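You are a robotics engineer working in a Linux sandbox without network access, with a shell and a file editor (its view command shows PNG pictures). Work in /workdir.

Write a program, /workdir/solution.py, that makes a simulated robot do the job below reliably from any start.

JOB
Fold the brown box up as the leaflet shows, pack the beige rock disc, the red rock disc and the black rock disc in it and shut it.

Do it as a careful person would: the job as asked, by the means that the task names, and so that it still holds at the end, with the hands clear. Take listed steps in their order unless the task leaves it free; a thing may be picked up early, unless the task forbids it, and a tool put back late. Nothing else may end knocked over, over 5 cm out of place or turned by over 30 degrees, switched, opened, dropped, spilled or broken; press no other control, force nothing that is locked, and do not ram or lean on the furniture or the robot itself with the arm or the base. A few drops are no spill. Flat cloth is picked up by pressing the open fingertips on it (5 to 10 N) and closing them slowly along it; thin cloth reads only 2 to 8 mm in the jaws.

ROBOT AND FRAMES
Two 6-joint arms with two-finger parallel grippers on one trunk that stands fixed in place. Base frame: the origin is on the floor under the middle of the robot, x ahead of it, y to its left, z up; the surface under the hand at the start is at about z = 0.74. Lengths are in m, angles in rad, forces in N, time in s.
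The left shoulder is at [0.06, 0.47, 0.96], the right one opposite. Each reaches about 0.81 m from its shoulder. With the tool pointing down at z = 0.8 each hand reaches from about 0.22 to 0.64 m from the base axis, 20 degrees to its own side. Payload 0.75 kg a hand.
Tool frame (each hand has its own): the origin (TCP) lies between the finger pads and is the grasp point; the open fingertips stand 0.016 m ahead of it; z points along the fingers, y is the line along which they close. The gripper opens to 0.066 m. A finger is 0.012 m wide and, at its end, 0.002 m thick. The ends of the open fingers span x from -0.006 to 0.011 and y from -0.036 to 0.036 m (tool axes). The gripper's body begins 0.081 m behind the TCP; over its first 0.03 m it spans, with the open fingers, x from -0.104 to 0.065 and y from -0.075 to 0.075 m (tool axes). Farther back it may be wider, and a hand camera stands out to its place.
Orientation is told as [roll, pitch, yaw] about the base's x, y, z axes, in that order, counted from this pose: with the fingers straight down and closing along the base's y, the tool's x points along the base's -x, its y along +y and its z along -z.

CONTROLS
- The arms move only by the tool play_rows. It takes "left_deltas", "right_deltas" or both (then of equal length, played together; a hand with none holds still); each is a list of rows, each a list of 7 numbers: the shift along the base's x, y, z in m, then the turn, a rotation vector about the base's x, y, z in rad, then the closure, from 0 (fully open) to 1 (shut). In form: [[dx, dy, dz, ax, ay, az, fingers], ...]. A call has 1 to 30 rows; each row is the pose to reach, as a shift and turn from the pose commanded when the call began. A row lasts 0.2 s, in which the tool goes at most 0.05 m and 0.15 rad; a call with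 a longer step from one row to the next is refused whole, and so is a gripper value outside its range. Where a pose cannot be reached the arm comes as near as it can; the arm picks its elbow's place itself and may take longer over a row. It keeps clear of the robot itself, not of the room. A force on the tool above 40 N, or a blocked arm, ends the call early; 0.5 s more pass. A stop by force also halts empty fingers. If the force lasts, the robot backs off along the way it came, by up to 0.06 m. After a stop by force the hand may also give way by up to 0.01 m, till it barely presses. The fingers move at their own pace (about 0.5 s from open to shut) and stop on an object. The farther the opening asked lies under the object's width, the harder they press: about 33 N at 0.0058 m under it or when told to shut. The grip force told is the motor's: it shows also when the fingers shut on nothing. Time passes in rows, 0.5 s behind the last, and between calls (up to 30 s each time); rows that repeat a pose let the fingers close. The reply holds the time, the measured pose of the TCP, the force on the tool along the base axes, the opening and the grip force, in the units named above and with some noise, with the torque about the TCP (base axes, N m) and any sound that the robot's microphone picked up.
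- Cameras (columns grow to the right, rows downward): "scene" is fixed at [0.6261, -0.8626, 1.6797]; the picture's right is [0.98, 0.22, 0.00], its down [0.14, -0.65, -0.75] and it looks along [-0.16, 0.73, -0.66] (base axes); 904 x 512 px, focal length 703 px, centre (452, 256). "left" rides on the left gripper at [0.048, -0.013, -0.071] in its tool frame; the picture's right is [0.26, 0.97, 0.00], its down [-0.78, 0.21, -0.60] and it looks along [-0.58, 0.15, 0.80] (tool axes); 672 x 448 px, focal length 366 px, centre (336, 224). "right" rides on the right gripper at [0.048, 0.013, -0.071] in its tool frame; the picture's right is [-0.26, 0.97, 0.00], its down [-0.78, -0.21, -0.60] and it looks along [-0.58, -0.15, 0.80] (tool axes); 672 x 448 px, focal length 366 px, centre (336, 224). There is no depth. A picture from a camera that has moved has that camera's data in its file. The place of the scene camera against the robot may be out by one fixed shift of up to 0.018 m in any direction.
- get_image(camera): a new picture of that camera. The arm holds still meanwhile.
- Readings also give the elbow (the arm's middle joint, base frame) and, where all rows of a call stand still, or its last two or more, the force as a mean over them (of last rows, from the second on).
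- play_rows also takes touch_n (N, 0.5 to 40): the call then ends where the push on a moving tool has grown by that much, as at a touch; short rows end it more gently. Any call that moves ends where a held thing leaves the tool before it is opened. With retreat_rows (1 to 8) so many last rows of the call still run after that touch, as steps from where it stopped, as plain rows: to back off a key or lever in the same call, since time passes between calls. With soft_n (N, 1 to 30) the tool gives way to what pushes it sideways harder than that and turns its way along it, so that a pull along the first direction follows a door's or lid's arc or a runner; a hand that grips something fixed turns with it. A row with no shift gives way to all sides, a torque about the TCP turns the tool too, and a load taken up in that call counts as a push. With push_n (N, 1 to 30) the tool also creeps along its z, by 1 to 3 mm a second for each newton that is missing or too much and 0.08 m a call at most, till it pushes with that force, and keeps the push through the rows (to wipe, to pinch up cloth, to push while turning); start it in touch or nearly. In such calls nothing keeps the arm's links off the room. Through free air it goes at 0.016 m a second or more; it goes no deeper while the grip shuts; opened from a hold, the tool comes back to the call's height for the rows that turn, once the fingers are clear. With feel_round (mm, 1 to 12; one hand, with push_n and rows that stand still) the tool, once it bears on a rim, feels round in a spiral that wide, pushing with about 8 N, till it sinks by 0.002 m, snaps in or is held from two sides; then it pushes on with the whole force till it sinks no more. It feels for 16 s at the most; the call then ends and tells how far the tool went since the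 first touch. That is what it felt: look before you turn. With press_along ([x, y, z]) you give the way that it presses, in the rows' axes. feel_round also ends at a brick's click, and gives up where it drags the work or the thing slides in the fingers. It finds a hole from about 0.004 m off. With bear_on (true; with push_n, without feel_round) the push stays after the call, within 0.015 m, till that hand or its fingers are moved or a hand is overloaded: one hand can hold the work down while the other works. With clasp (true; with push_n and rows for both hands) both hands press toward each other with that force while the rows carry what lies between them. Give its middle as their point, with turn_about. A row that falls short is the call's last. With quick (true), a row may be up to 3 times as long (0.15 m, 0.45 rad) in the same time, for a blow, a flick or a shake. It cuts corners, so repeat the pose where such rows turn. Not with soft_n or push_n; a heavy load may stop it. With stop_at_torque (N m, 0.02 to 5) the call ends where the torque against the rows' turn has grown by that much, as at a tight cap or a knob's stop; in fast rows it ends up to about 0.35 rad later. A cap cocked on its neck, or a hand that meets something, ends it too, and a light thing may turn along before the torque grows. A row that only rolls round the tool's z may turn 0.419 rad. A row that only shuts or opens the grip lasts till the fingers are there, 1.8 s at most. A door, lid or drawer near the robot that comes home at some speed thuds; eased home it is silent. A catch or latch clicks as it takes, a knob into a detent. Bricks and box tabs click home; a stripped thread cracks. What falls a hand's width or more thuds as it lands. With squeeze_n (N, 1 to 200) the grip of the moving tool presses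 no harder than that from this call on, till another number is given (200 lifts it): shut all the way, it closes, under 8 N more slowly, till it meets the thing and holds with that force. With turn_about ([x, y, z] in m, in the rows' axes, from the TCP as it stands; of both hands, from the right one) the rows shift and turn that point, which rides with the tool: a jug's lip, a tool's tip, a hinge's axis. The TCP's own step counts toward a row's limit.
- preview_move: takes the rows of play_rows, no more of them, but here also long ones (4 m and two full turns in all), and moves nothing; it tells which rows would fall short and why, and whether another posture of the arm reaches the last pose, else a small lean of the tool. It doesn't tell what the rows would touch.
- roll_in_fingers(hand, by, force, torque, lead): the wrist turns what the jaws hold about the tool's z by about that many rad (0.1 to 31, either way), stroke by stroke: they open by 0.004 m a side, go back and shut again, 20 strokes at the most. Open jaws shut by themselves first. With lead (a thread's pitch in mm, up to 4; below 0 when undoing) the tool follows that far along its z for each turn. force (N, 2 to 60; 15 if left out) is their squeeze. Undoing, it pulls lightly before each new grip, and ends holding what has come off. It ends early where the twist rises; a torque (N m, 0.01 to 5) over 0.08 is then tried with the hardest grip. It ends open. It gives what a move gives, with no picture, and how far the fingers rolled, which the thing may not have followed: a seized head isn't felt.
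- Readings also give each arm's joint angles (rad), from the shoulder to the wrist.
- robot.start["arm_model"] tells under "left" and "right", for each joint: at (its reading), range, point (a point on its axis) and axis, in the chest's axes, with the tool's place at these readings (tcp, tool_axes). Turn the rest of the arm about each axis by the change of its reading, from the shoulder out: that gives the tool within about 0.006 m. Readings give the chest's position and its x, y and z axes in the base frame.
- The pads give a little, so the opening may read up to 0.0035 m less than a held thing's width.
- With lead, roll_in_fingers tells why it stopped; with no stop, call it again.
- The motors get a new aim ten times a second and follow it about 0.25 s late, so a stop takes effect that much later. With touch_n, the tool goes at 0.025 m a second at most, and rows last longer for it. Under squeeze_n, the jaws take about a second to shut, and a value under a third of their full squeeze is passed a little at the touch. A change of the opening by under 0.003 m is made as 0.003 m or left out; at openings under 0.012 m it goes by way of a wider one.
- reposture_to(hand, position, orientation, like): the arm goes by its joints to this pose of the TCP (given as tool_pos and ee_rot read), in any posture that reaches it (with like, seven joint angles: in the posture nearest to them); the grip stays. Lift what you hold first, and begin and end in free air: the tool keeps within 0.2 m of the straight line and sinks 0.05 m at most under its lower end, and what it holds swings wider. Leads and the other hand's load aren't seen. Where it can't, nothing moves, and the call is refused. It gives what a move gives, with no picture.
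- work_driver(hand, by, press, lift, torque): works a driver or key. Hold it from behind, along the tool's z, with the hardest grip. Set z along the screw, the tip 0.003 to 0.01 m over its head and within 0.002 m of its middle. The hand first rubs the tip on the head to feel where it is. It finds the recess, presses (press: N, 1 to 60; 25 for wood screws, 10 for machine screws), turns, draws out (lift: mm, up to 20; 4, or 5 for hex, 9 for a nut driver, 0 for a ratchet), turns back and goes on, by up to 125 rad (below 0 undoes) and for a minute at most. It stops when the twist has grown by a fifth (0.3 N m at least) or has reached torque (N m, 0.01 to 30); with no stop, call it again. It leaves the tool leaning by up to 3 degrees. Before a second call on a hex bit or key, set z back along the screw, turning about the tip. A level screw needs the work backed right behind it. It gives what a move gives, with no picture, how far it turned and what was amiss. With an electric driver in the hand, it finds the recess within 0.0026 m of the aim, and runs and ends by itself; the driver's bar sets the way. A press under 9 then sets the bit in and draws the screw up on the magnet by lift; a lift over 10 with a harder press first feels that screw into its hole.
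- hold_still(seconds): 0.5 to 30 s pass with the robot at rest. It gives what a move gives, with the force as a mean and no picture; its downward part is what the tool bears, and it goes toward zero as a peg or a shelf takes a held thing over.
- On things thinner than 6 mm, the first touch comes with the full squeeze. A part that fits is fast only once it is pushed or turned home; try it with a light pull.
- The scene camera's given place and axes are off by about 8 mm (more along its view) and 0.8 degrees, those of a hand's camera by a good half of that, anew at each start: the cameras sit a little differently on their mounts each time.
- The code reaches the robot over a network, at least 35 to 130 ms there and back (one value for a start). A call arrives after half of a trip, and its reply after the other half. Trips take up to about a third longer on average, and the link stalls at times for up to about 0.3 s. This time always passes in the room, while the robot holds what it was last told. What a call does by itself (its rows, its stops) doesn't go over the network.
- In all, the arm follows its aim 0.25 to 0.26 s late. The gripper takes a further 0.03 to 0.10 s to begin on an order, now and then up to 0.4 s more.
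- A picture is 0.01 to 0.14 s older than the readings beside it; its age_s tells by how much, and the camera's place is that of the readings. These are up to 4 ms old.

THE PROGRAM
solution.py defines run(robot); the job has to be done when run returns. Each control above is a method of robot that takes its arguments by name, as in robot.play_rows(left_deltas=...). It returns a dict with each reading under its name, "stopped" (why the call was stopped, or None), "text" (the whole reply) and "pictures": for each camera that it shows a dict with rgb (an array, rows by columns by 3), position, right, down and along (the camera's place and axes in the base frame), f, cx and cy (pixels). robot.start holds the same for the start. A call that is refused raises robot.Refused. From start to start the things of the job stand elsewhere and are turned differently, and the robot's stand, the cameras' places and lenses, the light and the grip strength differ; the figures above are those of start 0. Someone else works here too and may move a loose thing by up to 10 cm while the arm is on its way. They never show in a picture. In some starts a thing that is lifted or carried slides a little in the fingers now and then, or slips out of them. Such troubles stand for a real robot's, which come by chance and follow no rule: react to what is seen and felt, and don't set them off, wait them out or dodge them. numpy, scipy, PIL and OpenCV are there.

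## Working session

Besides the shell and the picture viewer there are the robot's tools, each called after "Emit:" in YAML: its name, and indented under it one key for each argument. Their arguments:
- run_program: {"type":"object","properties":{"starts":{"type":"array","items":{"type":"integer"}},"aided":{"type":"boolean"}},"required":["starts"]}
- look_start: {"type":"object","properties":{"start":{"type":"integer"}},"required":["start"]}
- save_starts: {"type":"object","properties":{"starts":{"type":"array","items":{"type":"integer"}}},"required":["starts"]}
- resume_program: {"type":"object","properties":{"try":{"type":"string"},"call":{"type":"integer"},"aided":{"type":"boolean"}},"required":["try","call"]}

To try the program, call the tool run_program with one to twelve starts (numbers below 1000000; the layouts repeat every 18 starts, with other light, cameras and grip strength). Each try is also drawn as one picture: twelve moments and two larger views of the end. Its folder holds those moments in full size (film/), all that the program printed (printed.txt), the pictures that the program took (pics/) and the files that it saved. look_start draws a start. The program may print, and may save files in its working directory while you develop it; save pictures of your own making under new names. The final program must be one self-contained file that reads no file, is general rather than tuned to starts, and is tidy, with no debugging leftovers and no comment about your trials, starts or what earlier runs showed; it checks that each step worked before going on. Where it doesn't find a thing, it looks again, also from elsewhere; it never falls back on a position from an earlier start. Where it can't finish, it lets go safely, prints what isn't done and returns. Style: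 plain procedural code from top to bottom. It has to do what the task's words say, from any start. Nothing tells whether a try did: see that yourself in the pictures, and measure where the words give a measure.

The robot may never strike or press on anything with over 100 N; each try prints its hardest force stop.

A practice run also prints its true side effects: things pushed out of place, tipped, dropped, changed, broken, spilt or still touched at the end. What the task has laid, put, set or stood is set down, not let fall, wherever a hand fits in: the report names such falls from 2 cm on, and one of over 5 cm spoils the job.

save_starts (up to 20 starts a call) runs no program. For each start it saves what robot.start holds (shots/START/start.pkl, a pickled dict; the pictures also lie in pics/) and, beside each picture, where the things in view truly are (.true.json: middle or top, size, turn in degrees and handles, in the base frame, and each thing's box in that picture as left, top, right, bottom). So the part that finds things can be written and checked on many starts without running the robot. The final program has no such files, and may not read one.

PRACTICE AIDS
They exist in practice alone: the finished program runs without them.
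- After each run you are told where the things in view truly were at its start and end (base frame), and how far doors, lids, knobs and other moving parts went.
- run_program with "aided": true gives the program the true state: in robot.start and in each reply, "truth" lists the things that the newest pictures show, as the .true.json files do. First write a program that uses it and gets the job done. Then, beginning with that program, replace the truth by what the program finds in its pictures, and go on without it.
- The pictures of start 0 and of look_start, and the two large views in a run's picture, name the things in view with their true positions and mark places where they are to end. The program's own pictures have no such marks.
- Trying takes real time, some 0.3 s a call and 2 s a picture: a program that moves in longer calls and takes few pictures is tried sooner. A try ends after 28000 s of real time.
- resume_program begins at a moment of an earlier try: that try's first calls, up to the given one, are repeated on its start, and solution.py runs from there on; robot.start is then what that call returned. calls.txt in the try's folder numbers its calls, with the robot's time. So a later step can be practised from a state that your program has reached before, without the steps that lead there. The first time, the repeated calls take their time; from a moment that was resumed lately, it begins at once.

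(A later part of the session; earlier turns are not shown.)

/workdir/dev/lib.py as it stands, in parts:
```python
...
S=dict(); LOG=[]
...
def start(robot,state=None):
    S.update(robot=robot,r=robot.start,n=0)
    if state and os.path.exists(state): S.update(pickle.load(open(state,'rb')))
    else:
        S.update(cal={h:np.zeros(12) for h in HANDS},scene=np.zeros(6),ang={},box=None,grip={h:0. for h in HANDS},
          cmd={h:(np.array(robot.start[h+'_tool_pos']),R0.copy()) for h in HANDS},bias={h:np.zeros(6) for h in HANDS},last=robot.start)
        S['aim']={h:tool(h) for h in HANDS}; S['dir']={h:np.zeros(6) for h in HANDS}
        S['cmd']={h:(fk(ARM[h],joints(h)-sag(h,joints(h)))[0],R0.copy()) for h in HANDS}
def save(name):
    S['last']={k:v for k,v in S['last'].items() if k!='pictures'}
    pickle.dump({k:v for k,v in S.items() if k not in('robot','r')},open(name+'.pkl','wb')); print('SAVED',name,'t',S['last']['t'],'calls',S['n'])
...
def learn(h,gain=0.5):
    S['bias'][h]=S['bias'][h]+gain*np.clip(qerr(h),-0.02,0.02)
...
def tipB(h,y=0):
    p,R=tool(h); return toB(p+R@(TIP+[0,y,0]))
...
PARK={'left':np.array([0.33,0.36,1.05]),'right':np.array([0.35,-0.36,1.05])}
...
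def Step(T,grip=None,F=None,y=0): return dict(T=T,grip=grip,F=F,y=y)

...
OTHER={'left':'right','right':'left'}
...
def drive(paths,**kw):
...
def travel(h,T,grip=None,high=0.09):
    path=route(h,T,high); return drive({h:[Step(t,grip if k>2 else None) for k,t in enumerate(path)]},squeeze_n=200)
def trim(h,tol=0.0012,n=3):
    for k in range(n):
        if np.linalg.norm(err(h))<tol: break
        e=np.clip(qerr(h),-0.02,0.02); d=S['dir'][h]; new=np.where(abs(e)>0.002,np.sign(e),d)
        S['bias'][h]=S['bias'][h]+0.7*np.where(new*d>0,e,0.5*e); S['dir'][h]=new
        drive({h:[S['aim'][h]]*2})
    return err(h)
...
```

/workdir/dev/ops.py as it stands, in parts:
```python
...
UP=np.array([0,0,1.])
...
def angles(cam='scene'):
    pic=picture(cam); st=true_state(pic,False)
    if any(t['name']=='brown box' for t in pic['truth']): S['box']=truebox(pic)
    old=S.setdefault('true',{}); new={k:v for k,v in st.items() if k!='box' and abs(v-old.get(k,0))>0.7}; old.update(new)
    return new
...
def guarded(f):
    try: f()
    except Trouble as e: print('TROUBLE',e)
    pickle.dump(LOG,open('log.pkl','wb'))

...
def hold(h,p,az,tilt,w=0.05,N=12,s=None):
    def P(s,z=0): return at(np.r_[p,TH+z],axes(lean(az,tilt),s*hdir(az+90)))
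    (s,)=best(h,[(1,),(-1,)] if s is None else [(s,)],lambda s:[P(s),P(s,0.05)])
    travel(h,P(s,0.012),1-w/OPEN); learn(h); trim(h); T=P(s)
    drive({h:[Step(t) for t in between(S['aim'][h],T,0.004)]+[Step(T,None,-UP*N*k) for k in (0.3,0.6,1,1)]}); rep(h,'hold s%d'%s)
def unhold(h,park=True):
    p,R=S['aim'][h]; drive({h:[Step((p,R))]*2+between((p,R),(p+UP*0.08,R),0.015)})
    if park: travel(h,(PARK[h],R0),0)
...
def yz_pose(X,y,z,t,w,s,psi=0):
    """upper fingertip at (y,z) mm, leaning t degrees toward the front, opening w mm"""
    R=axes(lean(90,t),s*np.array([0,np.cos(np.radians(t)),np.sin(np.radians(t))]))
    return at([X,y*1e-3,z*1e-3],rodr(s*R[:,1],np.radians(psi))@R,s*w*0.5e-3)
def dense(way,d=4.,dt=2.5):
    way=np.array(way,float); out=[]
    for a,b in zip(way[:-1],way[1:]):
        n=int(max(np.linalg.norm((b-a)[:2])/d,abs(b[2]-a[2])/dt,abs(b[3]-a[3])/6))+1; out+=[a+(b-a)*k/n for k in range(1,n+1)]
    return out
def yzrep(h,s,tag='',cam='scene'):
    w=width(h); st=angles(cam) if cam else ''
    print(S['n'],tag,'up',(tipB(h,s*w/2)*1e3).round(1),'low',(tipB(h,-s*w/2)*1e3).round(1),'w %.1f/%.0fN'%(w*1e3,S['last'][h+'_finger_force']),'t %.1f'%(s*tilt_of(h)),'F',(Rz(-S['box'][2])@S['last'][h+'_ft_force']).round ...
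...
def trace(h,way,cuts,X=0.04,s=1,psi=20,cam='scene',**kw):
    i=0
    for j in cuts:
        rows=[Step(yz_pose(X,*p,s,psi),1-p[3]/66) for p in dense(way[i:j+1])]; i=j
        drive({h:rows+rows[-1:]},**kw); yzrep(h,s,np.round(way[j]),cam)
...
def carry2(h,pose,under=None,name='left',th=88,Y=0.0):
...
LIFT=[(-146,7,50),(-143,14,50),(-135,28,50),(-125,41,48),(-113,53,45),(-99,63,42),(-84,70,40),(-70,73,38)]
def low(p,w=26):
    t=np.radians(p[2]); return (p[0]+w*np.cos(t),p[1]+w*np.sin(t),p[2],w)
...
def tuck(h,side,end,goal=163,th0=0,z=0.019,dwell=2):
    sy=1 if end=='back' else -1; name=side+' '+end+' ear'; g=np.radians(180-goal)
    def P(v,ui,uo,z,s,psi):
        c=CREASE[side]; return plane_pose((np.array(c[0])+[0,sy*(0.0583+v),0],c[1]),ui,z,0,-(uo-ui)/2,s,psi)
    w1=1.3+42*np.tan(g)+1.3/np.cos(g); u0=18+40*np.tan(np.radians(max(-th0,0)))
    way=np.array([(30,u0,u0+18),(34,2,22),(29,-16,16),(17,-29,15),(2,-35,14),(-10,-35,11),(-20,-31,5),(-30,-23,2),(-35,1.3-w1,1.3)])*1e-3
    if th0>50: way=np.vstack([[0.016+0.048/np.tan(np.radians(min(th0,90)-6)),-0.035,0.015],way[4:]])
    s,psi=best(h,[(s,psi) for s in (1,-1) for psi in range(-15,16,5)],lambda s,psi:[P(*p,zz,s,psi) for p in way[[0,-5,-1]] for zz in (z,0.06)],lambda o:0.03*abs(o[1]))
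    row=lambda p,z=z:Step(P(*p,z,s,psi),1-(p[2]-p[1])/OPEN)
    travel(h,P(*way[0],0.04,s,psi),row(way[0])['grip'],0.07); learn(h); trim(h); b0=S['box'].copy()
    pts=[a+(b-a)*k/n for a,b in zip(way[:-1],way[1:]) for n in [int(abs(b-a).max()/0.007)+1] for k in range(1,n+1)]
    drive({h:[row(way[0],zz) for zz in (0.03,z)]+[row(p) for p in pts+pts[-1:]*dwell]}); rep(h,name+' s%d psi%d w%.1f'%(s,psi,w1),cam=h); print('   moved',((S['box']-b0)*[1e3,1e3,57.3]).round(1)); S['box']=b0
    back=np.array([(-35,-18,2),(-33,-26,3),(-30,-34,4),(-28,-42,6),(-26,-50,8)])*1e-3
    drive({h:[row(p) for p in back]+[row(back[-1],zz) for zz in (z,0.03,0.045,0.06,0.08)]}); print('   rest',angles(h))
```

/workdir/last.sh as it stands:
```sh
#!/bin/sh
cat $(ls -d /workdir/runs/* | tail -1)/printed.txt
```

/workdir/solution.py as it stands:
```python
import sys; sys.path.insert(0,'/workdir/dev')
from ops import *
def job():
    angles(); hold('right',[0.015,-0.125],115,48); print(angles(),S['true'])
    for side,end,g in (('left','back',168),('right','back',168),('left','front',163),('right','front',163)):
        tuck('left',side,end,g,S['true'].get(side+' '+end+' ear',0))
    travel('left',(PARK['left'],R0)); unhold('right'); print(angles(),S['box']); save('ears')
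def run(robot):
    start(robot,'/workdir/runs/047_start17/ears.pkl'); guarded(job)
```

```bash
cd /workdir && for r in 050 053 055; do echo == $r; cat runs/${r}_start17/solution.py; cat runs/${r}_start17/printed.txt | cut -c1-330; done
```

```text
== 050
import sys; sys.path.insert(0,'/workdir/dev')
from ops import *
X=0.035
def job():
    trace('right',[(-146,8,45,0)]+ROLL[3:],(9,11,12,13,14,15,16,17),X,squeeze_n=20)
    save('rolled')
    drive({'right':[Step(S['aim']['right'],1)]*4},squeeze_n=200); yzrep('right',1,'squeezed','right')
    drive({'right':[Step(S['aim']['right'],0.5)]*4},squeeze_n=200); yzrep('right',1,'open','right')
def run(robot):
    start(robot,'/workdir/runs/049_start17/held.pkl'); guarded(job)
186 [-38  73  42   0] up [ 30.6 -45.7  71.6] low [ 30.6 -45.7  71.6] w 0.0/25N t 42.1 F [ 0. -7.  3.] {'inner wall': 8.7, 'wall top': 26.3, 'front wall': 90.2, 'left side': 82.7, 'right side': 82.8}
188 [-30  66  45  52] up [ 32.3 -27.2  71.2] low [ 32.6 -62.4  34.9] w 50.6/1N t 45.8 F [-0.  1.  5.] {'wall top': 40.6, 'inner wall': 14.5, 'front wall': 91.0}
190 [-25  54  36  49] up [ 31.8 -21.7  58.4] low [ 31.7 -62.4  28.4] w 50.6/1N t 36.4 F [-1. -8.  6.] {'wall top': 58.5}
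192 [-24  44  26  45] up [ 32.4 -20.5  50. ] low [ 32.3 -61.2  29.6] w 45.6/3N t 26.7 F [ -0. -10.   7.] {'wall top': 59.3, 'inner wall': 29.4}
194 [-28  32  16  38] up [ 32.9 -23.4  40.9] low [ 32.8 -61.1  29.6] w 39.4/4N t 16.7 F [ -1. -14.  10.] {'wall top': 51.7, 'inner wall': 55.2, 'right side': 83.8, 'left side': 83.8}
  >> stopped in row 5 (right hand): the held thing left the tool; the commanded pose is now the measured one []
196 [-35  22  10  30] up [ 33.1 -33.2  28.3] low [ 32.9 -62.7  22.7] w 30.1/6N t 10.6 F [ 1.  2. -2.] {'inner wall': 78.0, 'front wall': 86.7, 'right side': 85.6, 'left side': 85.6}
198 [-45.  17.   8.  20.] up [ 33.  -41.3  22.2] low [ 32.5 -61.   19. ] w 19.9/4N t 9.2 F [ 0. -3.  6.] {'inner wall': 99.0, 'front wall': 88.4, 'right side': 86.5, 'left side': 86.5}
200 [-54  15   8   8] up [ 32.1 -50.6  18.8] low [ 31.9 -60.9  17.2] w 10.4/14N t 8.4 F [1. 3. 2.] {'front wall': 90.4, 'wall top': 59.9, 'right side': 87.5, 'left side': 87.6}
SAVED rolled t 391.3 calls 200
202 squeezed up [ 31.9 -51.   19.4] low [ 31.7 -60.5  18. ] w 9.6/29N t 8.1 F [-1. -8. -1.] {'inner wall': 118.5, 'wall top': 60.9}
204 open up [ 32.7 -36.6  21.6] low [ 32.6 -69.   16.6] w 32.8/0N t 8.7 F [-0.  0.  2.] {'inner wall': 99.4, 'front wall': 87.0, 'wall top': 48.9}
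== 053
import sys; sys.path.insert(0,'/workdir/dev')
from ops import *
X=0.035; PSI=27
W=[(-146,8,45,0)]+ROLL[3:-5]+[(-23,44,26,45),(-27,33,14,39),(-34,23,6,31),(-44,18,2,20),(-53,17,0,8)]
def under():
    h='right'; travel(h,yz_pose(X,-175,14,45,0,1,PSI),1); learn(h); trim(h); trace(h,[(-175,14,45,0),(-165,10,45,0),(-146,8,45,0)],(2,),X,1,PSI,cam=None,squeeze_n=20)
def job():
    h='right'; angles()
    carry2('left',np.array([0.335,0.08,np.radians(-35)]),under)
    hold('left',[-0.015,0.026],-80,25,0.04,24,None); print(angles(),S['box']); save('held')
    i=0
    for j in (9,11,13,15,17):
        trace(h,W[i:],(j-i,),X,1,PSI,squeeze_n=20); i=j; print(S['box'])
    save('rolled')
    for z,N in ((17,0),(14,5),(11,10),(8,15),(6,20)):
        T=yz_pose(X,-53,z,0,8,1,PSI)
        drive({h:[Step(T,1,-UP*N)]*3},squeeze_n=20); yzrep(h,1,'down %d'%z,'right')
    drive({'right':[Step(yz_pose(X,-53,12,0,8,1,PSI),0.5)]*4},squeeze_n=200); yzrep('right',1,'open','right')
    p,R=S['aim'][h]; move(h,(p+UP*0.07,R),step=0.015); print(angles('right')); sync(h); travel(h,(PARK[h],R0),0); unhold('left'); print(angles(),S['box']); save('front')
def run(robot):
    start(robot,'/workdir/runs/047_start17/ears.pkl'); guarded(job)
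carried [ 0.002  -0.0013  0.0024]
[('brown box', [0.337, 0.078, 0.764], 6), ('brown box inner wall', [0.26, -0.03, 0.777], None)]
173 [-146    8   45    0] up [  36.6 -144.6    5.9] low [  36.6 -144.6    5.9] w 0.0/26N t 44.7 F [ 0. -4.  3.] 
carried [0.0066 0.0048 0.0302] {'inner wall': 1.8, 'wall top': 1.8, 'left side': 91.1, 'front wall': 2.1, 'back wall': 1.2}
181 hold s-1 in [ 5.  29.6  4. ] out [-34.5  22.8   4. ] w 40.1/1N t -0.1 F [-1. -0. 36.] [-0.  3.  1.  6. -3. -4.] 
{'back wall': 0.0, 'front wall': 5.0} [ 0.342   0.0852 -0.5806]
SAVED held t 366.7 calls 182
185 [-38  73  42   0] up [ 32.3 -41.4  72.3] low [ 32.3 -41.4  72.3] w 0.0/26N t 41.8 F [-1. -9.  3.] {'inner wall': 28.2, 'wall top': 15.1, 'front wall': 90.7, 'left side': 82.7, 'right side': 82.8}
[ 0.346  0.088 -0.559]
187 [-30  66  45  52] up [ 34.4 -21.1  90. ] low [ 33.2 -55.4  52.9] w 50.5/0N t 47.2 F [-0. -8. 22.] {'inner wall': 18.9, 'wall top': 12.9, 'right front ear': 138.9, 'left back ear': 79.8, 'front wall': 95.4, 'left side': 78.7, 'right side': 81.4}
[ 0.346  0.088 -0.559]
189 [-23  44  26  45] up [35.9 -7.4 74.1] low [ 34.3 -48.   51.6] w 46.4/0N t 28.9 F [-1. -6. 20.] {'wall top': 12.0, 'right front ear': 146.3, 'front wall': 103.5, 'left back ear': 77.0, 'right side': 70.4, 'left side': 70.0, 'left front ear': 144.8}
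[ 0.346  0.088 -0.559]
191 [-34  23   6  31] up [ 35.9 -11.5  59.2] low [ 34.7 -48.1  52.7] w 37.2/19N t 10.1 F [-1. -5. 21.] {'inner wall': 25.5, 'wall top': 15.4, 'right front ear': 129.9, 'front wall': 101.2, 'left back ear': 76.3, 'right side': 67.7, 'left side': 67.8}
[ 0.346  0.088 -0.559]
193 [-53  17   0   8] up [ 35.3 -18.7  55.9] low [ 34.2 -55.8  52.8] w 37.2/19N t 4.8 F [ 0. -1. 24.] {'inner wall': 35.3, 'right front ear': 99.8, 'wall top': 20.2, 'front wall': 92.0, 'right side': 71.9, 'left side': 75.2}
[ 0.346  0.088 -0.559]
SAVED rolled t 387.2 calls 193
195 down 17 up [ 35.4 -18.2  56.5] low [ 34.2 -55.2  53.3] w 37.2/19N t 4.8 F [-0. -2. 24.] {}
197 down 14 up [ 35.6 -18.1  56. ] low [ 34.4 -55.3  53. ] w 37.3/19N t 4.6 F [ 2. -2. 32.] {}
  >> stopped in row 3 (right hand): the force on the tool passed its limit at 41 N (the readings are from after the stop); the commanded pose is now the measured one []
TROUBLE stopped
== 055
import sys; sys.path.insert(0,'/workdir/dev')
from ops import *
X=0.03; PSI=27
W=[(-149,6,45,0),(-147,14,45,0),(-140,26,45,0),(-129,39,45,0),(-116,50,42,0),(-104,61,38,10),(-89,68,33,35),(-72,72,28,58),(-54,73,25,58),(-39,70,25,56),(-30,63,25,52),(-26,55,22,47),(-26,45,18,42),(-29,35,12,37),(-35,27,6,30),(-44,21,2,20),(-53,18,0,8)]
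def job():
    h='right'; i=0; drive({'left':[Step(S['aim']['left'],None,-UP*17)]*2}); rep('left','hold')
    for j in (2,4,9,11,12,13,14,16):
        trace(h,W[i:],(j-i,),X,1,PSI,squeeze_n=20); i=j; print(S['box'],S['last']['left_ft_force'])
    save('rolled')
    for z,N in ((17,0),(14,5),(11,10),(8,15)):
        T=yz_pose(X,-53,z,0,8,1,PSI)
        drive({h:[Step(T,1,-UP*N)]*3},squeeze_n=20); yzrep(h,1,'down %d'%z,'right')
    drive({'right':[Step(yz_pose(X,-53,12,0,8,1,PSI),0.5)]*4},squeeze_n=200); yzrep('right',1,'open','right')
    p,R=S['aim'][h]; move(h,(p+UP*0.07,R),step=0.015); print(angles('right')); sync(h); travel(h,(PARK[h],R0),0); unhold('left'); print(angles(),S['box']); save('front')
def run(robot):
    start(robot,'/workdir/runs/053_start17/held.pkl'); guarded(job)
183 hold in [ 4.9 29.1  4. ] out [-34.6  22.2   4. ] w 40.1/0N t -0.1 F [-2. -0. 13.] [-0.  3.  1.  6. -3. -4.] 
185 [-140   26   45    0] up [  31.7 -149.    21. ] low [  31.7 -149.    21. ] w 0.0/26N t 44.4 F [ 2. -5. -4.] {'inner wall': 6.1, 'wall top': 7.1, 'left side': 89.9, 'front wall': 10.2}
[ 0.347   0.0906 -0.5736] [-1.0, 1.6, 10.5]
187 [-116   50   42    0] up [  30.5 -126.7   48.1] low [  30.5 -126.7   48.1] w 0.0/25N t 41.9 F [ 3. -3. -4.] {'inner wall': 14.3, 'wall top': 35.9, 'front wall': 13.1, 'left side': 89.2}
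[ 0.3528  0.0966 -0.5259] [0.1, 4.1, 13.8]
189 [-39  70  25  56] up [ 30.1 -37.6  72.2] low [ 30.3 -86.9  48.5] w 54.8/0N t 25.7 F [-1. -7.  3.] {'inner wall': 8.1, 'wall top': 53.1, 'right front ear': 87.9, 'front wall': 81.3, 'left side': 82.3, 'right side': 82.8}
[ 0.3532  0.0964 -0.5259] [0.4, 4.8, 12.8]
191 [-26  55  22  47] up [ 30.6 -23.   58.1] low [ 30.6 -66.   40.1] w 46.6/0N t 22.6 F [ -2. -10.   4.] {'wall top': 62.7, 'inner wall': 11.8, 'right front ear': 98.6, 'front wall': 91.2, 'right side': 84.0, 'left side': 84.0}
[ 0.3532  0.0964 -0.5259] [-0.9, 3.2, 12.4]
193 [-26  45  18  42] up [ 30.1 -21.8  53.6] low [ 30.  -61.3  39.7] w 41.8/1N t 19.4 F [  0. -11.   8.] {'wall top': 68.6, 'inner wall': 13.4, 'right front ear': 99.5, 'right side': 84.7, 'left side': 84.7}
[ 0.3532  0.0964 -0.5259] [0.0, 4.1, 13.3]
195 [-29  35  12  37] up [ 30.6 -22.7  48.6] low [ 30.4 -60.6  39.5] w 39.0/6N t 13.5 F [  0. -11.  11.] {'wall top': 67.8, 'inner wall': 23.7}
[ 0.3532  0.0964 -0.5259] [-0.7, 4.1, 13.2]
197 [-35  27   6  30] up [ 30.9 -27.2  44.2] low [ 30.6 -60.1  39.8] w 33.2/11N t 7.7 F [ -1. -12.  14.] {'right front ear': 97.9, 'wall top': 63.2, 'inner wall': 40.5, 'right side': 85.4, 'left side': 85.4}
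[ 0.3532  0.0964 -0.5259] [0.3, 4.9, 12.8]
199 [-53  18   0   8] up [ 30.7 -41.   40.1] low [ 30.7 -60.   39.5] w 19.0/18N t 1.9 F [  1. -15.  21.] {'right front ear': 93.8, 'wall top': 61.8, 'inner wall': 71.7}
[ 0.3532  0.0966 -0.5259] [-0.5, 4.0, 12.2]
SAVED rolled t 387.5 calls 199
201 down 17 up [ 31.  -42.4  39.3] low [ 30.9 -59.7  38.8] w 17.3/18N t 1.7 F [  1. -16.  22.] {'inner wall': 75.9, 'right side': 86.2, 'left side': 86.2}
203 down 14 up [ 31.9 -45.3  36.7] low [ 31.8 -60.1  36.3] w 14.8/18N t 1.3 F [  2. -17.  30.] {'wall top': 62.8, 'inner wall': 89.1}
  >> stopped in row 3 (right hand): the force on the tool passed its limit at 40 N (the readings are from after the stop); the commanded pose is now the measured one []
TROUBLE stopped
```

```bash
cd /workdir && sed -i 's/back=np.array(\[(-35,-18,2),(-33,-26,3),(-30,-34,4),(-28,-42,6),(-26,-50,8)\])/back=np.array([(-35,-18,2),(-35,-26,3),(-35,-34,4),(-36,-42,5),(-38,-49,6),(-40,-55,8)])/' dev/ops.py && cat >> dev/ops.py <<'E'
def pivot(z,t,w,Y=-62.5):
    return (Y+w*np.cos(np.radians(t)),z+w*np.sin(np.radians(t)),t,w)
ROLL4=[(-128,38,45,25),(-116,50,45,40),(-104,60,45,55),(-89,67,45,62),(-72,71,45,64),(-55,71,45,64),(-41,68,45,64),(-30,62,43,62),(-24,54,39,57),
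  pivot(20,32,48),pivot(20,22,41),pivot(20,11,34),pivot(19,2,27),pivot(18,-1,20),pivot(16,-1,14),pivot(13,-1,10.5)]
def trace2(h,way,cuts,X,s,psi,N=None,cam='scene',**kw):
    i=0; way=np.c_[np.array(way,float),np.zeros(len(way)) if N is None else N]
    for j in cuts:
        rows=[Step(yz_pose(X,*p[:4],s,psi),1-p[3]/66,-UP*p[4]) for p in dense(way[i:j+1])]; i=j
        drive({h:rows+rows[-1:]},**kw); b0=S['box'].copy(); yzrep(h,s,np.round(way[j]),cam); print('      box',((S['box']-b0)*[1e3,1e3,57.3]).round(1),'holder',(tipB(OTHER[h])*1e3).round(1))
E
cat > solution.py <<'E'
import sys; sys.path.insert(0,'/workdir/dev')
from ops import *
X=0.03; PSI=27
def under():
    h='right'; W=[low(p) for p in [(-175,14,50),(-165,10,50),LIFT[0]]]; travel(h,yz_pose(X,*W[0],1,PSI),1-26/66); learn(h); trim(h); trace(h,W,(2,),X,1,PSI,cam=None,squeeze_n=20)
def job():
    h='right'; angles(); hold('right',[0.015,-0.125],115,48); print(angles(),S['true'])
    for side,end,g in (('left','back',168),('right','back',168),('left','front',163),('right','front',163)):
        tuck('left',side,end,g,S['true'].get(side+' '+end+' ear',0))
    travel('left',(PARK['left'],R0)); unhold('right'); print(angles(),S['box']); save('ears')
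    carry2('left',np.array([0.335,0.08,np.radians(-35)]),under)
    hold('left',[-0.015,0.026],-80,25,0.04,18,None); print(angles(),S['box']); save('held')
    W=[low(p) for p in LIFT]; trace2(h,W+[low(p) for p in [(-90,66,42),(-112,52,45),(-135,36,45),(-150,25,45)]],(3,5,7,11),X,1,PSI,squeeze_n=20); save('lifted')
    trace2(h,[low((-150,25,45)),(-142,32,45,25)]+ROLL4,(7,9,10,11,12,13,14,15,16,17),X,1,PSI,[0]*10+[3,8,10,12,14,16,20,22],squeeze_n=20); save('rolled')
    drive({'right':[Step(S['aim'][h],0.5)]*4},squeeze_n=200); yzrep('right',1,'open','right')
def run(robot):
    start(robot,'/workdir/runs/047_start17/ears.pkl'); guarded(job)
E
```

```text
(no output)
```

Emit:
resume_program:
  try: "047_start17"
  call: 160
  aided: true

```text
start 17: the program ran to its end; ended at 488 s after 93 calls; force stops 0; side effects: disc box is still touched; disc box left back ear is still touched; picture: runs/059_start17/film.png
truly, at the start (base frame, m): brown box middle [0.323, 0.096, 0.741], turned -53.0 degrees; rock disc middle [0.495, -0.156, 0.753], turned -60.0 degrees; brown box inside top [0.325, 0.097, 0.743], turned -53.0 degrees; rock disc middle [0.552, -0.099, 0.753], turned -45.0 degrees; rock disc middle [0.608, -0.043, 0.753], turned -30.0 degrees; brown box back wall middle [0.39, 0.147, 0.741], turned to -0.0 degrees (shut 90.0, open 0.0); brown box front wall middle [0.257, 0.046, 0.741], turned to -0.0 degrees (shut 90.0, open 0.0); brown box right side middle [0.395, 0.002, 0.741], turned to 0.0 degrees (shut 90.0, open 0.0); brown box wall top middle [0.237, 0.031, 0.741], turned to -0.0 degrees (shut 90.0, open 0.0); brown box right front ear middle [0.327, -0.049, 0.741], turned to -0.0 degrees (shut 90.0, open 0.0); brown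 box right back ear middle [0.461, 0.053, 0.741], turned to 0.0 degrees (shut 90.0, open 0.0); brown box left side middle [0.252, 0.19, 0.741], turned to 0.0 degrees (shut 90.0, open 0.0); brown box inner wall middle [0.218, 0.016, 0.741], turned to 0.0 degrees (shut 90.0, open 0.0); brown box lid middle [0.452, 0.194, 0.741], turned to -0.0 degrees (shut 90.0, open 0.0); brown box left back ear middle [0.318, 0.24, 0.741], turned to 0.0 degrees (shut 90.0, open 0.0); brown box left front ear middle [0.184, 0.138, 0.741], turned to -0.0 degrees (shut 90.0, open 0.0)
truly, at the end (base frame, m): brown box middle [0.349, 0.102, 0.741], turned -32.0 degrees; rock disc middle [0.495, -0.156, 0.753], turned -60.0 degrees; brown box inside top [0.35, 0.103, 0.743], turned -32.0 degrees; rock disc middle [0.552, -0.099, 0.753], turned -45.0 degrees; rock disc middle [0.608, -0.043, 0.753], turned -30.0 degrees; brown box right front ear middle [0.379, 0.015, 0.766], turned to 89.8 degrees (shut 90.0, open 0.0); brown box back wall middle [0.392, 0.173, 0.742], turned to 0.0 degrees (shut 90.0, open 0.0); brown box front wall middle [0.305, 0.031, 0.742], turned to 0.0 degrees (shut 90.0, open 0.0); brown box left back ear middle [0.32, 0.191, 0.762], turned to 85.6 degrees (shut 90.0, open 0.0); brown box wall top middle [0.292, 0.01, 0.742], turned to 0.9 degrees (shut 90.0, open 0.0); brown box right side middle [0.433, 0.05, 0.763], turned to 83.8 degrees (shut 90.0, open 0.0); brown box inner wall middle [0.279, -0.011, 0.742], turned to 1.0 degrees (shut 90.0, open 0.0); brown box left side middle [0.267, 0.152, 0.763], turned to 92.1 degrees (shut 90.0, open 0.0); brown box right back ear middle [0.443, 0.112, 0.765], turned to 90.5 degrees (shut 90.0, open 0.0); brown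 box left front ear middle [0.259, 0.087, 0.762], turned to 86.2 degrees (shut 90.0, open 0.0); brown box lid middle [0.433, 0.239, 0.742], turned to -0.0 degrees (shut 90.0, open 0.0)
truly, parts that move: brown box back wall turns from 90 (shut) to 0 (open) degrees: -0 at the start, -0.3 to 1.4 on the way, 0 at the end; brown box front wall turns from 90 (shut) to 0 (open) degrees: -0 at the start, -1.6 to 8.6 on the way, 0 at the end; brown box right side turns from 90 (shut) to 0 (open) degrees: 0 at the start, 0 to 86.1 on the way, 83.8 at the end; brown box wall top turns from 90 (shut) to 0 (open) degrees: -0 at the start, -1.2 to 6 on the way, 0.9 at the end; brown box right front ear turns from 90 (shut) to 0 (open) degrees: -0 at the start, -0 to 165.6 on the way, 89.8 at the end; brown box right back ear turns from 90 (shut) to 0 (open) degrees: 0 at the start, 0 to 170.2 on the way, 90.5 at the end; brown box left side turns from 90 (shut) to 0 (open) degrees: 0 at the start, 0 to 92.1 on the way, 92.1 at the end; brown box inner wall turns from 90 (shut) to 0 (open) degrees: 0 at the start, -1.1 to 5.2 on the way, 1 at the end
222
224 [-108.   60.   48.   26.    0.] up [  28.2 -104.5   62.5] low [  28.  -121.8   43. ] w 26.0/0N t 48.4 F [ 1.  1. -3.] {}
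      box [0.2 0.  0.1] holder [-14.   24.6   4.5]
226 [-80.  80.  42.  26.   0.] up [ 29.9 -75.7  83.1] low [ 29.8 -95.   65.6] w 26.0/0N t 42.2 F [-1. -5.  2.] {}
      box [0. 0. 0.] holder [-14.   24.6   4.5]
228 [-50.  89.  38.  26.   0.] up [ 27.7 -46.2  91.5] low [ 27.6 -66.6  75.4] w 26.0/0N t 38.3 F [-1. -6.  1.] {}
      box [0. 0. 0.] holder [-14.   24.6   4.5]
230 [-132.   43.   45.   26.    0.] up [  28.7 -128.4   45.7] low [  28.4 -146.7   27.3] w 26.0/0N t 45.2 F [-0.  1.  2.] {'left back ear': 86.1}
      box [ 0.2  0.  -0.1] holder [-13.9  25.1   4.6]
SAVED lifted t 462.9 calls 230
233 [-55.  71.  45.  64.   0.] up [ 29.1 -53.2  71.8] low [ 28.6 -97.2  27.7] w 62.3/0N t 45.0 F [ 1. -5.  3.] {}
      box [ 0.  -0.2 -0.2] holder [-14.5  25.3   3.7]
235 [-30.  62.  43.  62.   0.] up [ 28.2 -27.1  64.5] low [ 27.6 -72.6  21.9] w 62.3/0N t 43.2 F [-0. -4.  2.] {}
      box [ 0.2 -0.2 -0.1] holder [-14.8  25.3   3.7]
237 [-24.  54.  39.  57.   3.] up [ 28.  -23.7  51.8] low [ 27.8 -68.2  16. ] w 57.2/0N t 38.8 F [-0. -6.  3.] {}
      box [0. 0. 0.] holder [-14.   25.2   4.1]
239 [-22.  45.  32.  48.   8.] up [ 27.5 -26.   32. ] low [ 27.9 -67.4   7.4] w 48.2/0N t 30.7 F [-1. -6.  2.] {}
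      box [0. 0. 0.] holder [-14.   25.2   4.1]
241 [-24.  35.  22.  41.  10.] up [ 27.9 -30.2  21.1] low [ 28.1 -69.6   6.3] w 42.1/0N t 20.6 F [-0. -8.  3.] {}
      box [0. 0. 0.] holder [-14.   25.2   4.1]
243 [-29.  26.  11.  34.  12.] up [ 29.2 -35.2  11.4] low [ 29.3 -69.5   5.8] w 34.8/0N t 9.3 F [-2. -7.  3.] {}
      box [0. 0. 0.] holder [-14.   25.2   4.1]
245 [-36.  20.   2.  27.  14.] up [ 29.4 -39.    5.7] low [ 29.4 -67.6   5.3] w 28.6/0N t 0.8 F [-1. -8.  6.] {}
      box [ 0.2  0.  -0.1] holder [-14.2  25.1   4.1]
247 [-43.  18.  -1.  20.  16.] up [ 29.8 -44.7   4.4] low [ 29.7 -65.7   5. ] w 21.0/2N t -1.4 F [-1. -4.  8.] {}
      box [0. 0. 0.] holder [-14.2  25.1   4.1]
249 [-49.  16.  -1.  14.  20.] up [ 29.7 -49.1   4.8] low [ 29.7 -63.5   5.1] w 14.4/2N t -1.2 F [ 1. 15.  7.] {}
      box [ 0.  -0.2  0.1] holder [-14.5  24.4   4.1]
251 [-52.  13.  -1.  10.  22.] up [ 29.4 -51.4   5.1] low [ 29.4 -62.    5.2] w 10.6/1N t -0.7 F [ 0. 16.  9.] {}
      box [0. 0. 0.] holder [-14.4  24.2   4.3]
SAVED rolled t 486.1 calls 251
253 open up [ 26.5 -39.7  16.9] low [ 26.5 -73.2  17.2] w 33.5/0N t -0.5 F [ 2. 14. -4.] {}
```

```bash
cd /workdir && ./last.sh | head -32 | cut -c1-260
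```

```text
166 hold s1 in [  37.  -113.     7.1] out [  -8.4 -134.     7.1] w 50.0/0N t -0.0 F [-1.  3. 18.] [ -3.  11.   3.   6.  13. -12.] 
{} {'left side': 88.3, 'left front ear': 75.6, 'left back ear': 80.8, 'right side': 86.1, 'right front ear': 78.7, 'right back ear': 81.4, 'inner wall': 0.8, 'front wall': 0.1}
171 left back ear s-1 psi0 w11.6 in [-101.6   22.6   19. ] out [-89.7  22.9  19. ] w 11.9/0N t 0.1 F [ 6. -0. -2.] [ -3.  -1.   2.   8.   0. -16.] {'left back ear': 168.8, 'inner wall': 0.1}
   moved [ 1.8 -3.6 -1.3]
   rest {'left back ear': 89.6}
179 right back ear s1 psi0 w11.6 in [88.1 24.6 19.6] out [99.7 24.6 19.6] w 11.6/0N t 0.0 F [-9.  2.  2.] [ 3.  1. -1. -1.  0. -2.] {'right back ear': 170.2, 'right side': 84.3}
   moved [-1.6  0.4  0.5]
   rest {'right back ear': 90.8}
187 left front ear s1 psi0 w15.5 in [-85.1 -24.3  19.3] out [-100.9  -24.3   19.3] w 15.8/0N t -0.1 F [ 5. -1. -3.] [-1.  5. -8.  4.  4.  1.] {'left front ear': 163.3}
   moved [ 1.6 -0.6 -0.5]
   rest {'left front ear': 86.4}
195 right front ear s-1 psi-15 w15.5 in [ 99.9 -27.3  15.4] out [ 85.3 -27.2  15.5] w 14.6/0N t 0.3 F [-9.  0.  1.] [ -5. -14.  16.  -0.  -6.  -7.] {'right front ear': 165.6, 'front wall': -0.9}
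   moved [-1.6  1.6  0.5]
   rest {'right front ear': 90.0}
{} [ 0.365  0.114 -0.727]
SAVED ears t 406.0 calls 201
carried [ 0.001  -0.0016  0.0011]
[('brown box', [0.337, 0.077, 0.765], 6), ('brown box inner wall', [0.261, -0.031, 0.778], None)]
211 [-129.   27.   50.   26.] up [  39.2 -132.1   22.1] low [  38.6 -148.7    3.1] w 25.3/0N t 48.8 F [  5. -14.   7.] 
carried [0.013  0.0224 0.0602] {'inner wall': 1.0, 'left side': 91.7, 'wall top': 0.9, 'front wall': 0.2}
221 hold s-1 in [ 4.8 28.5  4. ] out [-34.3  21.1   4.1] w 39.8/0N t 0.1 F [-2.  0. 29.] [ -3.   5.  -3.  -3.   3. -12.] 
{'left back ear': 86.9} [ 0.348   0.1024 -0.5507]
SAVED held t 447.8 calls 222
224 [-108.   60.   48.   26.    0.] up [  28.2 -104.5   62.5] low [  28.  -121.8   43. ] w 26.0/0N t 48.4 F [ 1.  1. -3.] {}
      box [0.2 0.  0.1] holder [-14.   24.6   4.5]
226 [-80.  80.  42.  26.   0.] up [ 29.9 -75.7  83.1] low [ 29.8 -95.   65.6] w 26.0/0N t 42.2 F [-1. -5.  2.] {}
      box [0. 0. 0.] holder [-14.   24.6   4.5]
228 [-50.  89.  38.  26.   0.] up [ 27.7 -46.2  91.5] low [ 27.6 -66.6  75.4] w 26.0/0N t 38.3 F [-1. -6.  1.] {}
      box [0. 0. 0.] holder [-14.   24.6   4.5]
230 [-132.   43.   45.   26.    0.] up [  28.7 -128.4   45.7] low [  28.4 -146.7   27.3] w 26.0/0N t 45.2 F [-0.  1.  2.] {'left back ear': 86.1}
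      box [ 0.2  0.  -0.1] holder [-13.9  25.1   4.6]
SAVED lifted t 462.9 calls 230
```

```bash
cd /workdir && cat > solution.py <<'E'
import sys; sys.path.insert(0,'/workdir/dev')
from ops import *
X=0.03; PSI=27
def under():
    h='right'; W=[low(p,60) for p in [(-180,16,50),(-165,12,50),(-145,9,50)]]; travel(h,yz_pose(X,*W[0],1,PSI),1-60/66); learn(h); trim(h); trace(h,W,(2,),X,1,PSI,cam=None,squeeze_n=20)
def job():
    h='right'; angles()
    carry2('left',np.array([0.335,0.08,np.radians(-35)]),under)
    hold('left',[-0.015,0.026],-80,25,0.04,18,None); print(angles(),S['box']); save('held')
    W=[low(p,w) for p,w in zip(LIFT,(60,56,45,35,26,26,26,26))]; trace2(h,W+[low(p) for p in [(-90,66,42),(-112,52,45),(-135,36,45),(-150,25,45)]],(3,5,7,11),X,1,PSI,squeeze_n=20); save('lifted')
    trace2(h,[low((-150,25,45)),(-142,32,45,25)]+ROLL4,(7,9,10,11,12,13,14,15,16,17),X,1,PSI,[0]*10+[3,8,10,12,14,16,20,22],squeeze_n=20); save('rolled')
    drive({'right':[Step(S['aim'][h],0.5)]*4},squeeze_n=200); yzrep('right',1,'open','right')
def run(robot):
    start(robot,'/workdir/runs/059_start17/ears.pkl'); guarded(job)
E
```

```text
(no output)
```

Emit:
resume_program:
  try: "059_start17"
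  call: 201
  aided: true

```text
start 17: the program ran to its end; ended at 488 s after 53 calls; force stops 0; side effects: disc box is still touched; disc box roll is still touched; disc box inner is still touched; disc box left back ear is still touched; picture: runs/060_start17/film.png
truly, at the start (base frame, m): brown box middle [0.323, 0.096, 0.741], turned -53.0 degrees; rock disc middle [0.495, -0.156, 0.753], turned -60.0 degrees; brown box inside top [0.325, 0.097, 0.743], turned -53.0 degrees; rock disc middle [0.552, -0.099, 0.753], turned -45.0 degrees; rock disc middle [0.608, -0.043, 0.753], turned -30.0 degrees; brown box back wall middle [0.39, 0.147, 0.741], turned to -0.0 degrees (shut 90.0, open 0.0); brown box front wall middle [0.257, 0.046, 0.741], turned to -0.0 degrees (shut 90.0, open 0.0); brown box right side middle [0.395, 0.002, 0.741], turned to 0.0 degrees (shut 90.0, open 0.0); brown box wall top middle [0.237, 0.031, 0.741], turned to -0.0 degrees (shut 90.0, open 0.0); brown box right front ear middle [0.327, -0.049, 0.741], turned to -0.0 degrees (shut 90.0, open 0.0); brown box right back ear middle [0.461, 0.053, 0.741], turned to 0.0 degrees (shut 90.0, open 0.0); brown box left side middle [0.252, 0.19, 0.741], turned to 0.0 degrees (shut 90.0, open 0.0); brown box inner wall middle [0.218, 0.016, 0.741], turned to 0.0 degrees (shut 90.0, open 0.0); brown box lid middle [0.452, 0.194, 0.741], turned to -0.0 degrees (shut 90.0, open 0.0); brown box left back ear middle [0.318, 0.24, 0.741], turned to 0.0 degrees (shut 90.0, open 0.0); brown box left front ear middle [0.184, 0.138, 0.741], turned to -0.0 degrees (shut 90.0, open 0.0)
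truly, at the end (base frame, m): brown box middle [0.339, 0.079, 0.741], turned -35.0 degrees; rock disc middle [0.495, -0.156, 0.753], turned -60.0 degrees; brown box inside top [0.34, 0.08, 0.743], turned -35.0 degrees; rock disc middle [0.552, -0.099, 0.753], turned -45.0 degrees; rock disc middle [0.608, -0.043, 0.753], turned -30.0 degrees; brown box right front ear middle [0.365, -0.01, 0.766], turned to 90.0 degrees (shut 90.0, open 0.0); brown box front wall middle [0.3, 0.023, 0.762], turned to 72.1 degrees (shut 90.0, open 0.0); brown box wall top middle [0.296, 0.017, 0.786], turned to 7.7 degrees (shut 90.0, open 0.0); brown box back wall middle [0.387, 0.147, 0.741], turned to 0.0 degrees (shut 90.0, open 0.0); brown box inner wall middle [0.294, 0.015, 0.81], turned to 4.1 degrees (shut 90.0, open 0.0); brown box left back ear middle [0.315, 0.17, 0.763], turned to 82.2 degrees (shut 90.0, open 0.0); brown box right side middle [0.42, 0.022, 0.763], turned to 83.8 degrees (shut 90.0, open 0.0); brown box left side middle [0.26, 0.134, 0.763], turned to 90.5 degrees (shut 90.0, open 0.0); brown box right back ear middle [0.433, 0.084, 0.765], turned to 90.6 degrees (shut 90.0, open 0.0); brown box lid middle [0.431, 0.211, 0.742], turned to 0.3 degrees (shut 90.0, open 0.0); brown box left lid wing middle [0.344, 0.275, 0.742], turned to 0.2 degrees (shut 90.0, open 0.0)
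truly, parts that move: brown box back wall turns from 90 (shut) to 0 (open) degrees: -0 at the start, -0.3 to 1.1 on the way, 0 at the end; brown box front wall turns from 90 (shut) to 0 (open) degrees: -0 at the start, -0.9 to 83.5 on the way, 72.1 at the end; brown box right side turns from 90 (shut) to 0 (open) degrees: 0 at the start, 0 to 86.1 on the way, 83.8 at the end; brown box wall top turns from 90 (shut) to 0 (open) degrees: -0 at the start, -6.2 to 8.9 on the way, 7.7 at the end; brown box right front ear turns from 90 (shut) to 0 (open) degrees: -0 at the start, -0 to 165.6 on the way, 90 at the end; brown box right back ear turns from 90 (shut) to 0 (open) degrees: 0 at the start, 0 to 170.2 on the way, 90.6 at the end; brown box left side turns from 90 (shut) to 0 (open) degrees: 0 at the start, 0 to 92 on the way, 90.5 at the end; brown box inner wall turns from 90 (shut) to 0 (open) degrees: 0 at the start, -5.8 to 7.6 on the way, 4.1 at the end
[-16.6  25.2   4.4]
231 [-132.   43.   45.   26.    0.] up [  28.4 -129.4   45.1] low [  28.4 -148.    26.5] w 26.3/0N t 45.2 F [-0.  1.  2.] {'inner wall': 0.7, 'wall top': 0.5, 'front wall': 30.3, 'left front ear': 86.5}
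      box [ 0.  -0.2 -0. ] holder [-16.4  25.5   4.3]
SAVED lifted t 461.4 calls 231
234 [-55.  71.  45.  64.   0.] up [ 28.4 -54.8  71.8] low [ 28.2 -98.8  27.7] w 62.3/0N t 45.1 F [ 0. -4.  3.] {'wall top': -0.3, 'inner wall': -0.2, 'front wall': 38.2}
      box [0. 0. 0.] holder [-16.7  24.8   4.3]
236 [-30.  62.  43.  62.   0.] up [ 28.1 -30.8  60.9] low [ 28.2 -76.5  18.2] w 62.6/1N t 43.0 F [ 0. -8.  2.] {'front wall': 49.6, 'left side': 90.5, 'left front ear': 87.4}
      box [ 0.2  0.  -0.1] holder [-16.9  24.6   4.3]
238 [-24.  54.  39.  57.   3.] up [ 29.3 -27.3  51.5] low [ 28.6 -72.6  15.9] w 57.6/2N t 38.2 F [  0. -16.  10.] {'front wall': 55.1}
      box [0. 0. 0.] holder [-16.8  25.4   3.9]
240 [-22.  45.  32.  48.   8.] up [ 28.8 -26.5  43.4] low [ 28.2 -68.8  18.1] w 49.3/3N t 30.8 F [  1. -22.  20.] {'wall top': -6.2, 'front wall': 66.3, 'inner wall': -5.8, 'left front ear': 88.3}
      box [0.4 0.2 0.1] holder [-16.6  25.7   4. ]
242 [-24.  35.  22.  41.  10.] up [ 28.7 -29.7  33.4] low [ 28.3 -67.9  19. ] w 40.8/2N t 20.6 F [  1. -14.  18.] {'front wall': 69.6, 'wall top': -3.3, 'inner wall': -2.7}
      box [0.4 0.2 0.2] holder [-17.   25.    4.2]
244 [-29.  26.  11.  34.  12.] up [ 29.  -32.3  25.7] low [ 29.2 -65.6  19.8] w 33.8/3N t 10.0 F [  0. -13.  19.] {'front wall': 77.4}
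      box [0. 0. 0.] holder [-16.7  25.8   4.2]
246 [-36.  20.   2.  27.  14.] up [ 28.4 -36.9  20.4] low [ 28.9 -65.8  19.5] w 28.9/7N t 1.7 F [ -1. -11.  22.] {'front wall': 80.7, 'inner wall': 0.7}
      box [0. 0. 0.] holder [-16.7  25.8   4.2]
248 [-43.  18.  -1.  20.  16.] up [ 28.9 -43.3  18.9] low [ 29.3 -65.3  19.3] w 22.1/7N t -0.9 F [  1. -10.  22.] {'front wall': 83.1}
      box [0. 0. 0.] holder [-16.3  25.8   4.4]
250 [-49.  16.  -1.  14.  20.] up [ 29.3 -48.1  19.1] low [ 29.5 -65.   19.4] w 16.9/9N t -0.8 F [ 2.  1. 31.] {}
      box [0. 0. 0.] holder [-16.2  25.6   4.5]
252 [-52.  13.  -1.  10.  22.] up [ 29.6 -50.4  19.9] low [ 29.8 -64.2  19.9] w 13.8/12N t -0.2 F [ 1. -6. 35.] {'left back ear': 82.3}
      box [0. 0. 0.] holder [-16.2  25.6   4.5]
SAVED rolled t 485.8 calls 252
254 open up [ 27.9 -40.   20.6] low [ 28.  -72.9  20.6] w 32.9/1N t -0.1 F [ 1.  1. -2.] {'front wall': 72.1, 'wall top': 7.7, 'inner wall': 4.1}
```

```bash
cd /workdir && ./last.sh | head -16 | cut -c1-260
```

```text
carried [ 0.     -0.0023  0.0024]
[('brown box', [0.336, 0.077, 0.765], 6), ('brown box inner wall', [0.26, -0.031, 0.776], None)]
214 [-106.   55.   50.   60.] up [  28.5 -104.9   56.4] low [  28.3 -143.4   10.3] w 60.0/0N t 50.1 F [ 1. -3.  3.] 
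carried [ 0.002  -0.0012  0.0033] {'wall top': 0.8, 'left side': 92.0, 'front wall': 2.4, 'back wall': 1.1}
222 hold s-1 in [ 3.1 29.3  4.2] out [-35.6  22.2   4.4] w 39.4/0N t 0.3 F [-8.  2. 34.] [ -2.   7.  -4.   8.  -2. -16.] 
{'inner wall': 2.3, 'back wall': 0.0, 'wall top': 2.9, 'left back ear': 83.0, 'front wall': 6.3} [ 0.3374  0.0788 -0.6074]
SAVED held t 448.1 calls 223
225 [-102.   67.   48.   35.    0.] up [  26.9 -102.2   64. ] low [  27.1 -126.    37.7] w 35.5/1N t 47.8 F [ 1. -3. -6.] {'inner wall': 7.6, 'wall top': 8.9, 'front wall': 24.0, 'left side': 91.3}
      box [0.2 0.  0. ] holder [-16.8  25.2   4.1]
227 [-80.  80.  42.  26.   0.] up [ 26.8 -79.8  79.6] low [ 27.  -99.6  61.9] w 26.6/1N t 41.7 F [ 1. -2. -5.] {'inner wall': 5.7, 'wall top': 7.1, 'front wall': 53.5, 'left front ear': 88.0}
      box [ 0.2 -0.2 -0.3] holder [-17.4  25.4   3.9]
229 [-50.  89.  38.  26.   0.] up [ 26.9 -49.4  90.6] low [ 26.8 -70.1  74.2] w 26.4/0N t 38.4 F [-1. -7.  2.] {'front wall': 79.4}
      box [0.2 0.  0.1] holder [-16.6  25.2   4.4]
231 [-132.   43.   45.   26.    0.] up [  28.4 -129.4   45.1] low [  28.4 -148.    26.5] w 26.3/0N t 45.2 F [-0.  1.  2.] {'inner wall': 0.7, 'wall top': 0.5, 'front wall': 30.3, 'left front ear': 86.5}
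      box [ 0.  -0.2 -0. ] holder [-16.4  25.5   4.3]
SAVED lifted t 461.4 calls 231
```

```bash
cd /workdir && cat > solution.py <<'E'
import sys; sys.path.insert(0,'/workdir/dev')
from ops import *
X=0.03; PSI=27
def job():
    h='right'; angles()
    W=[low((-150,25,45)),low((-172,38,45)),low((-190,30,45)),(-170,20,45,0),(-140,18,47,0),(-127,30,47,0),(-116,48,46,20)]+ROLL4[2:]
    trace2(h,W,(6,10,12,13,14,15,16,17,18,19,20),X,1,PSI,[0]*13+[3,8,10,12,14,16,18,20],squeeze_n=20); save('rolled')
    drive({'right':[Step(S['aim'][h],0.5)]*4},squeeze_n=200); yzrep('right',1,'open','right')
def run(robot):
    start(robot,'/workdir/runs/060_start17/lifted.pkl'); guarded(job)
E
```

```text
(no output)
```

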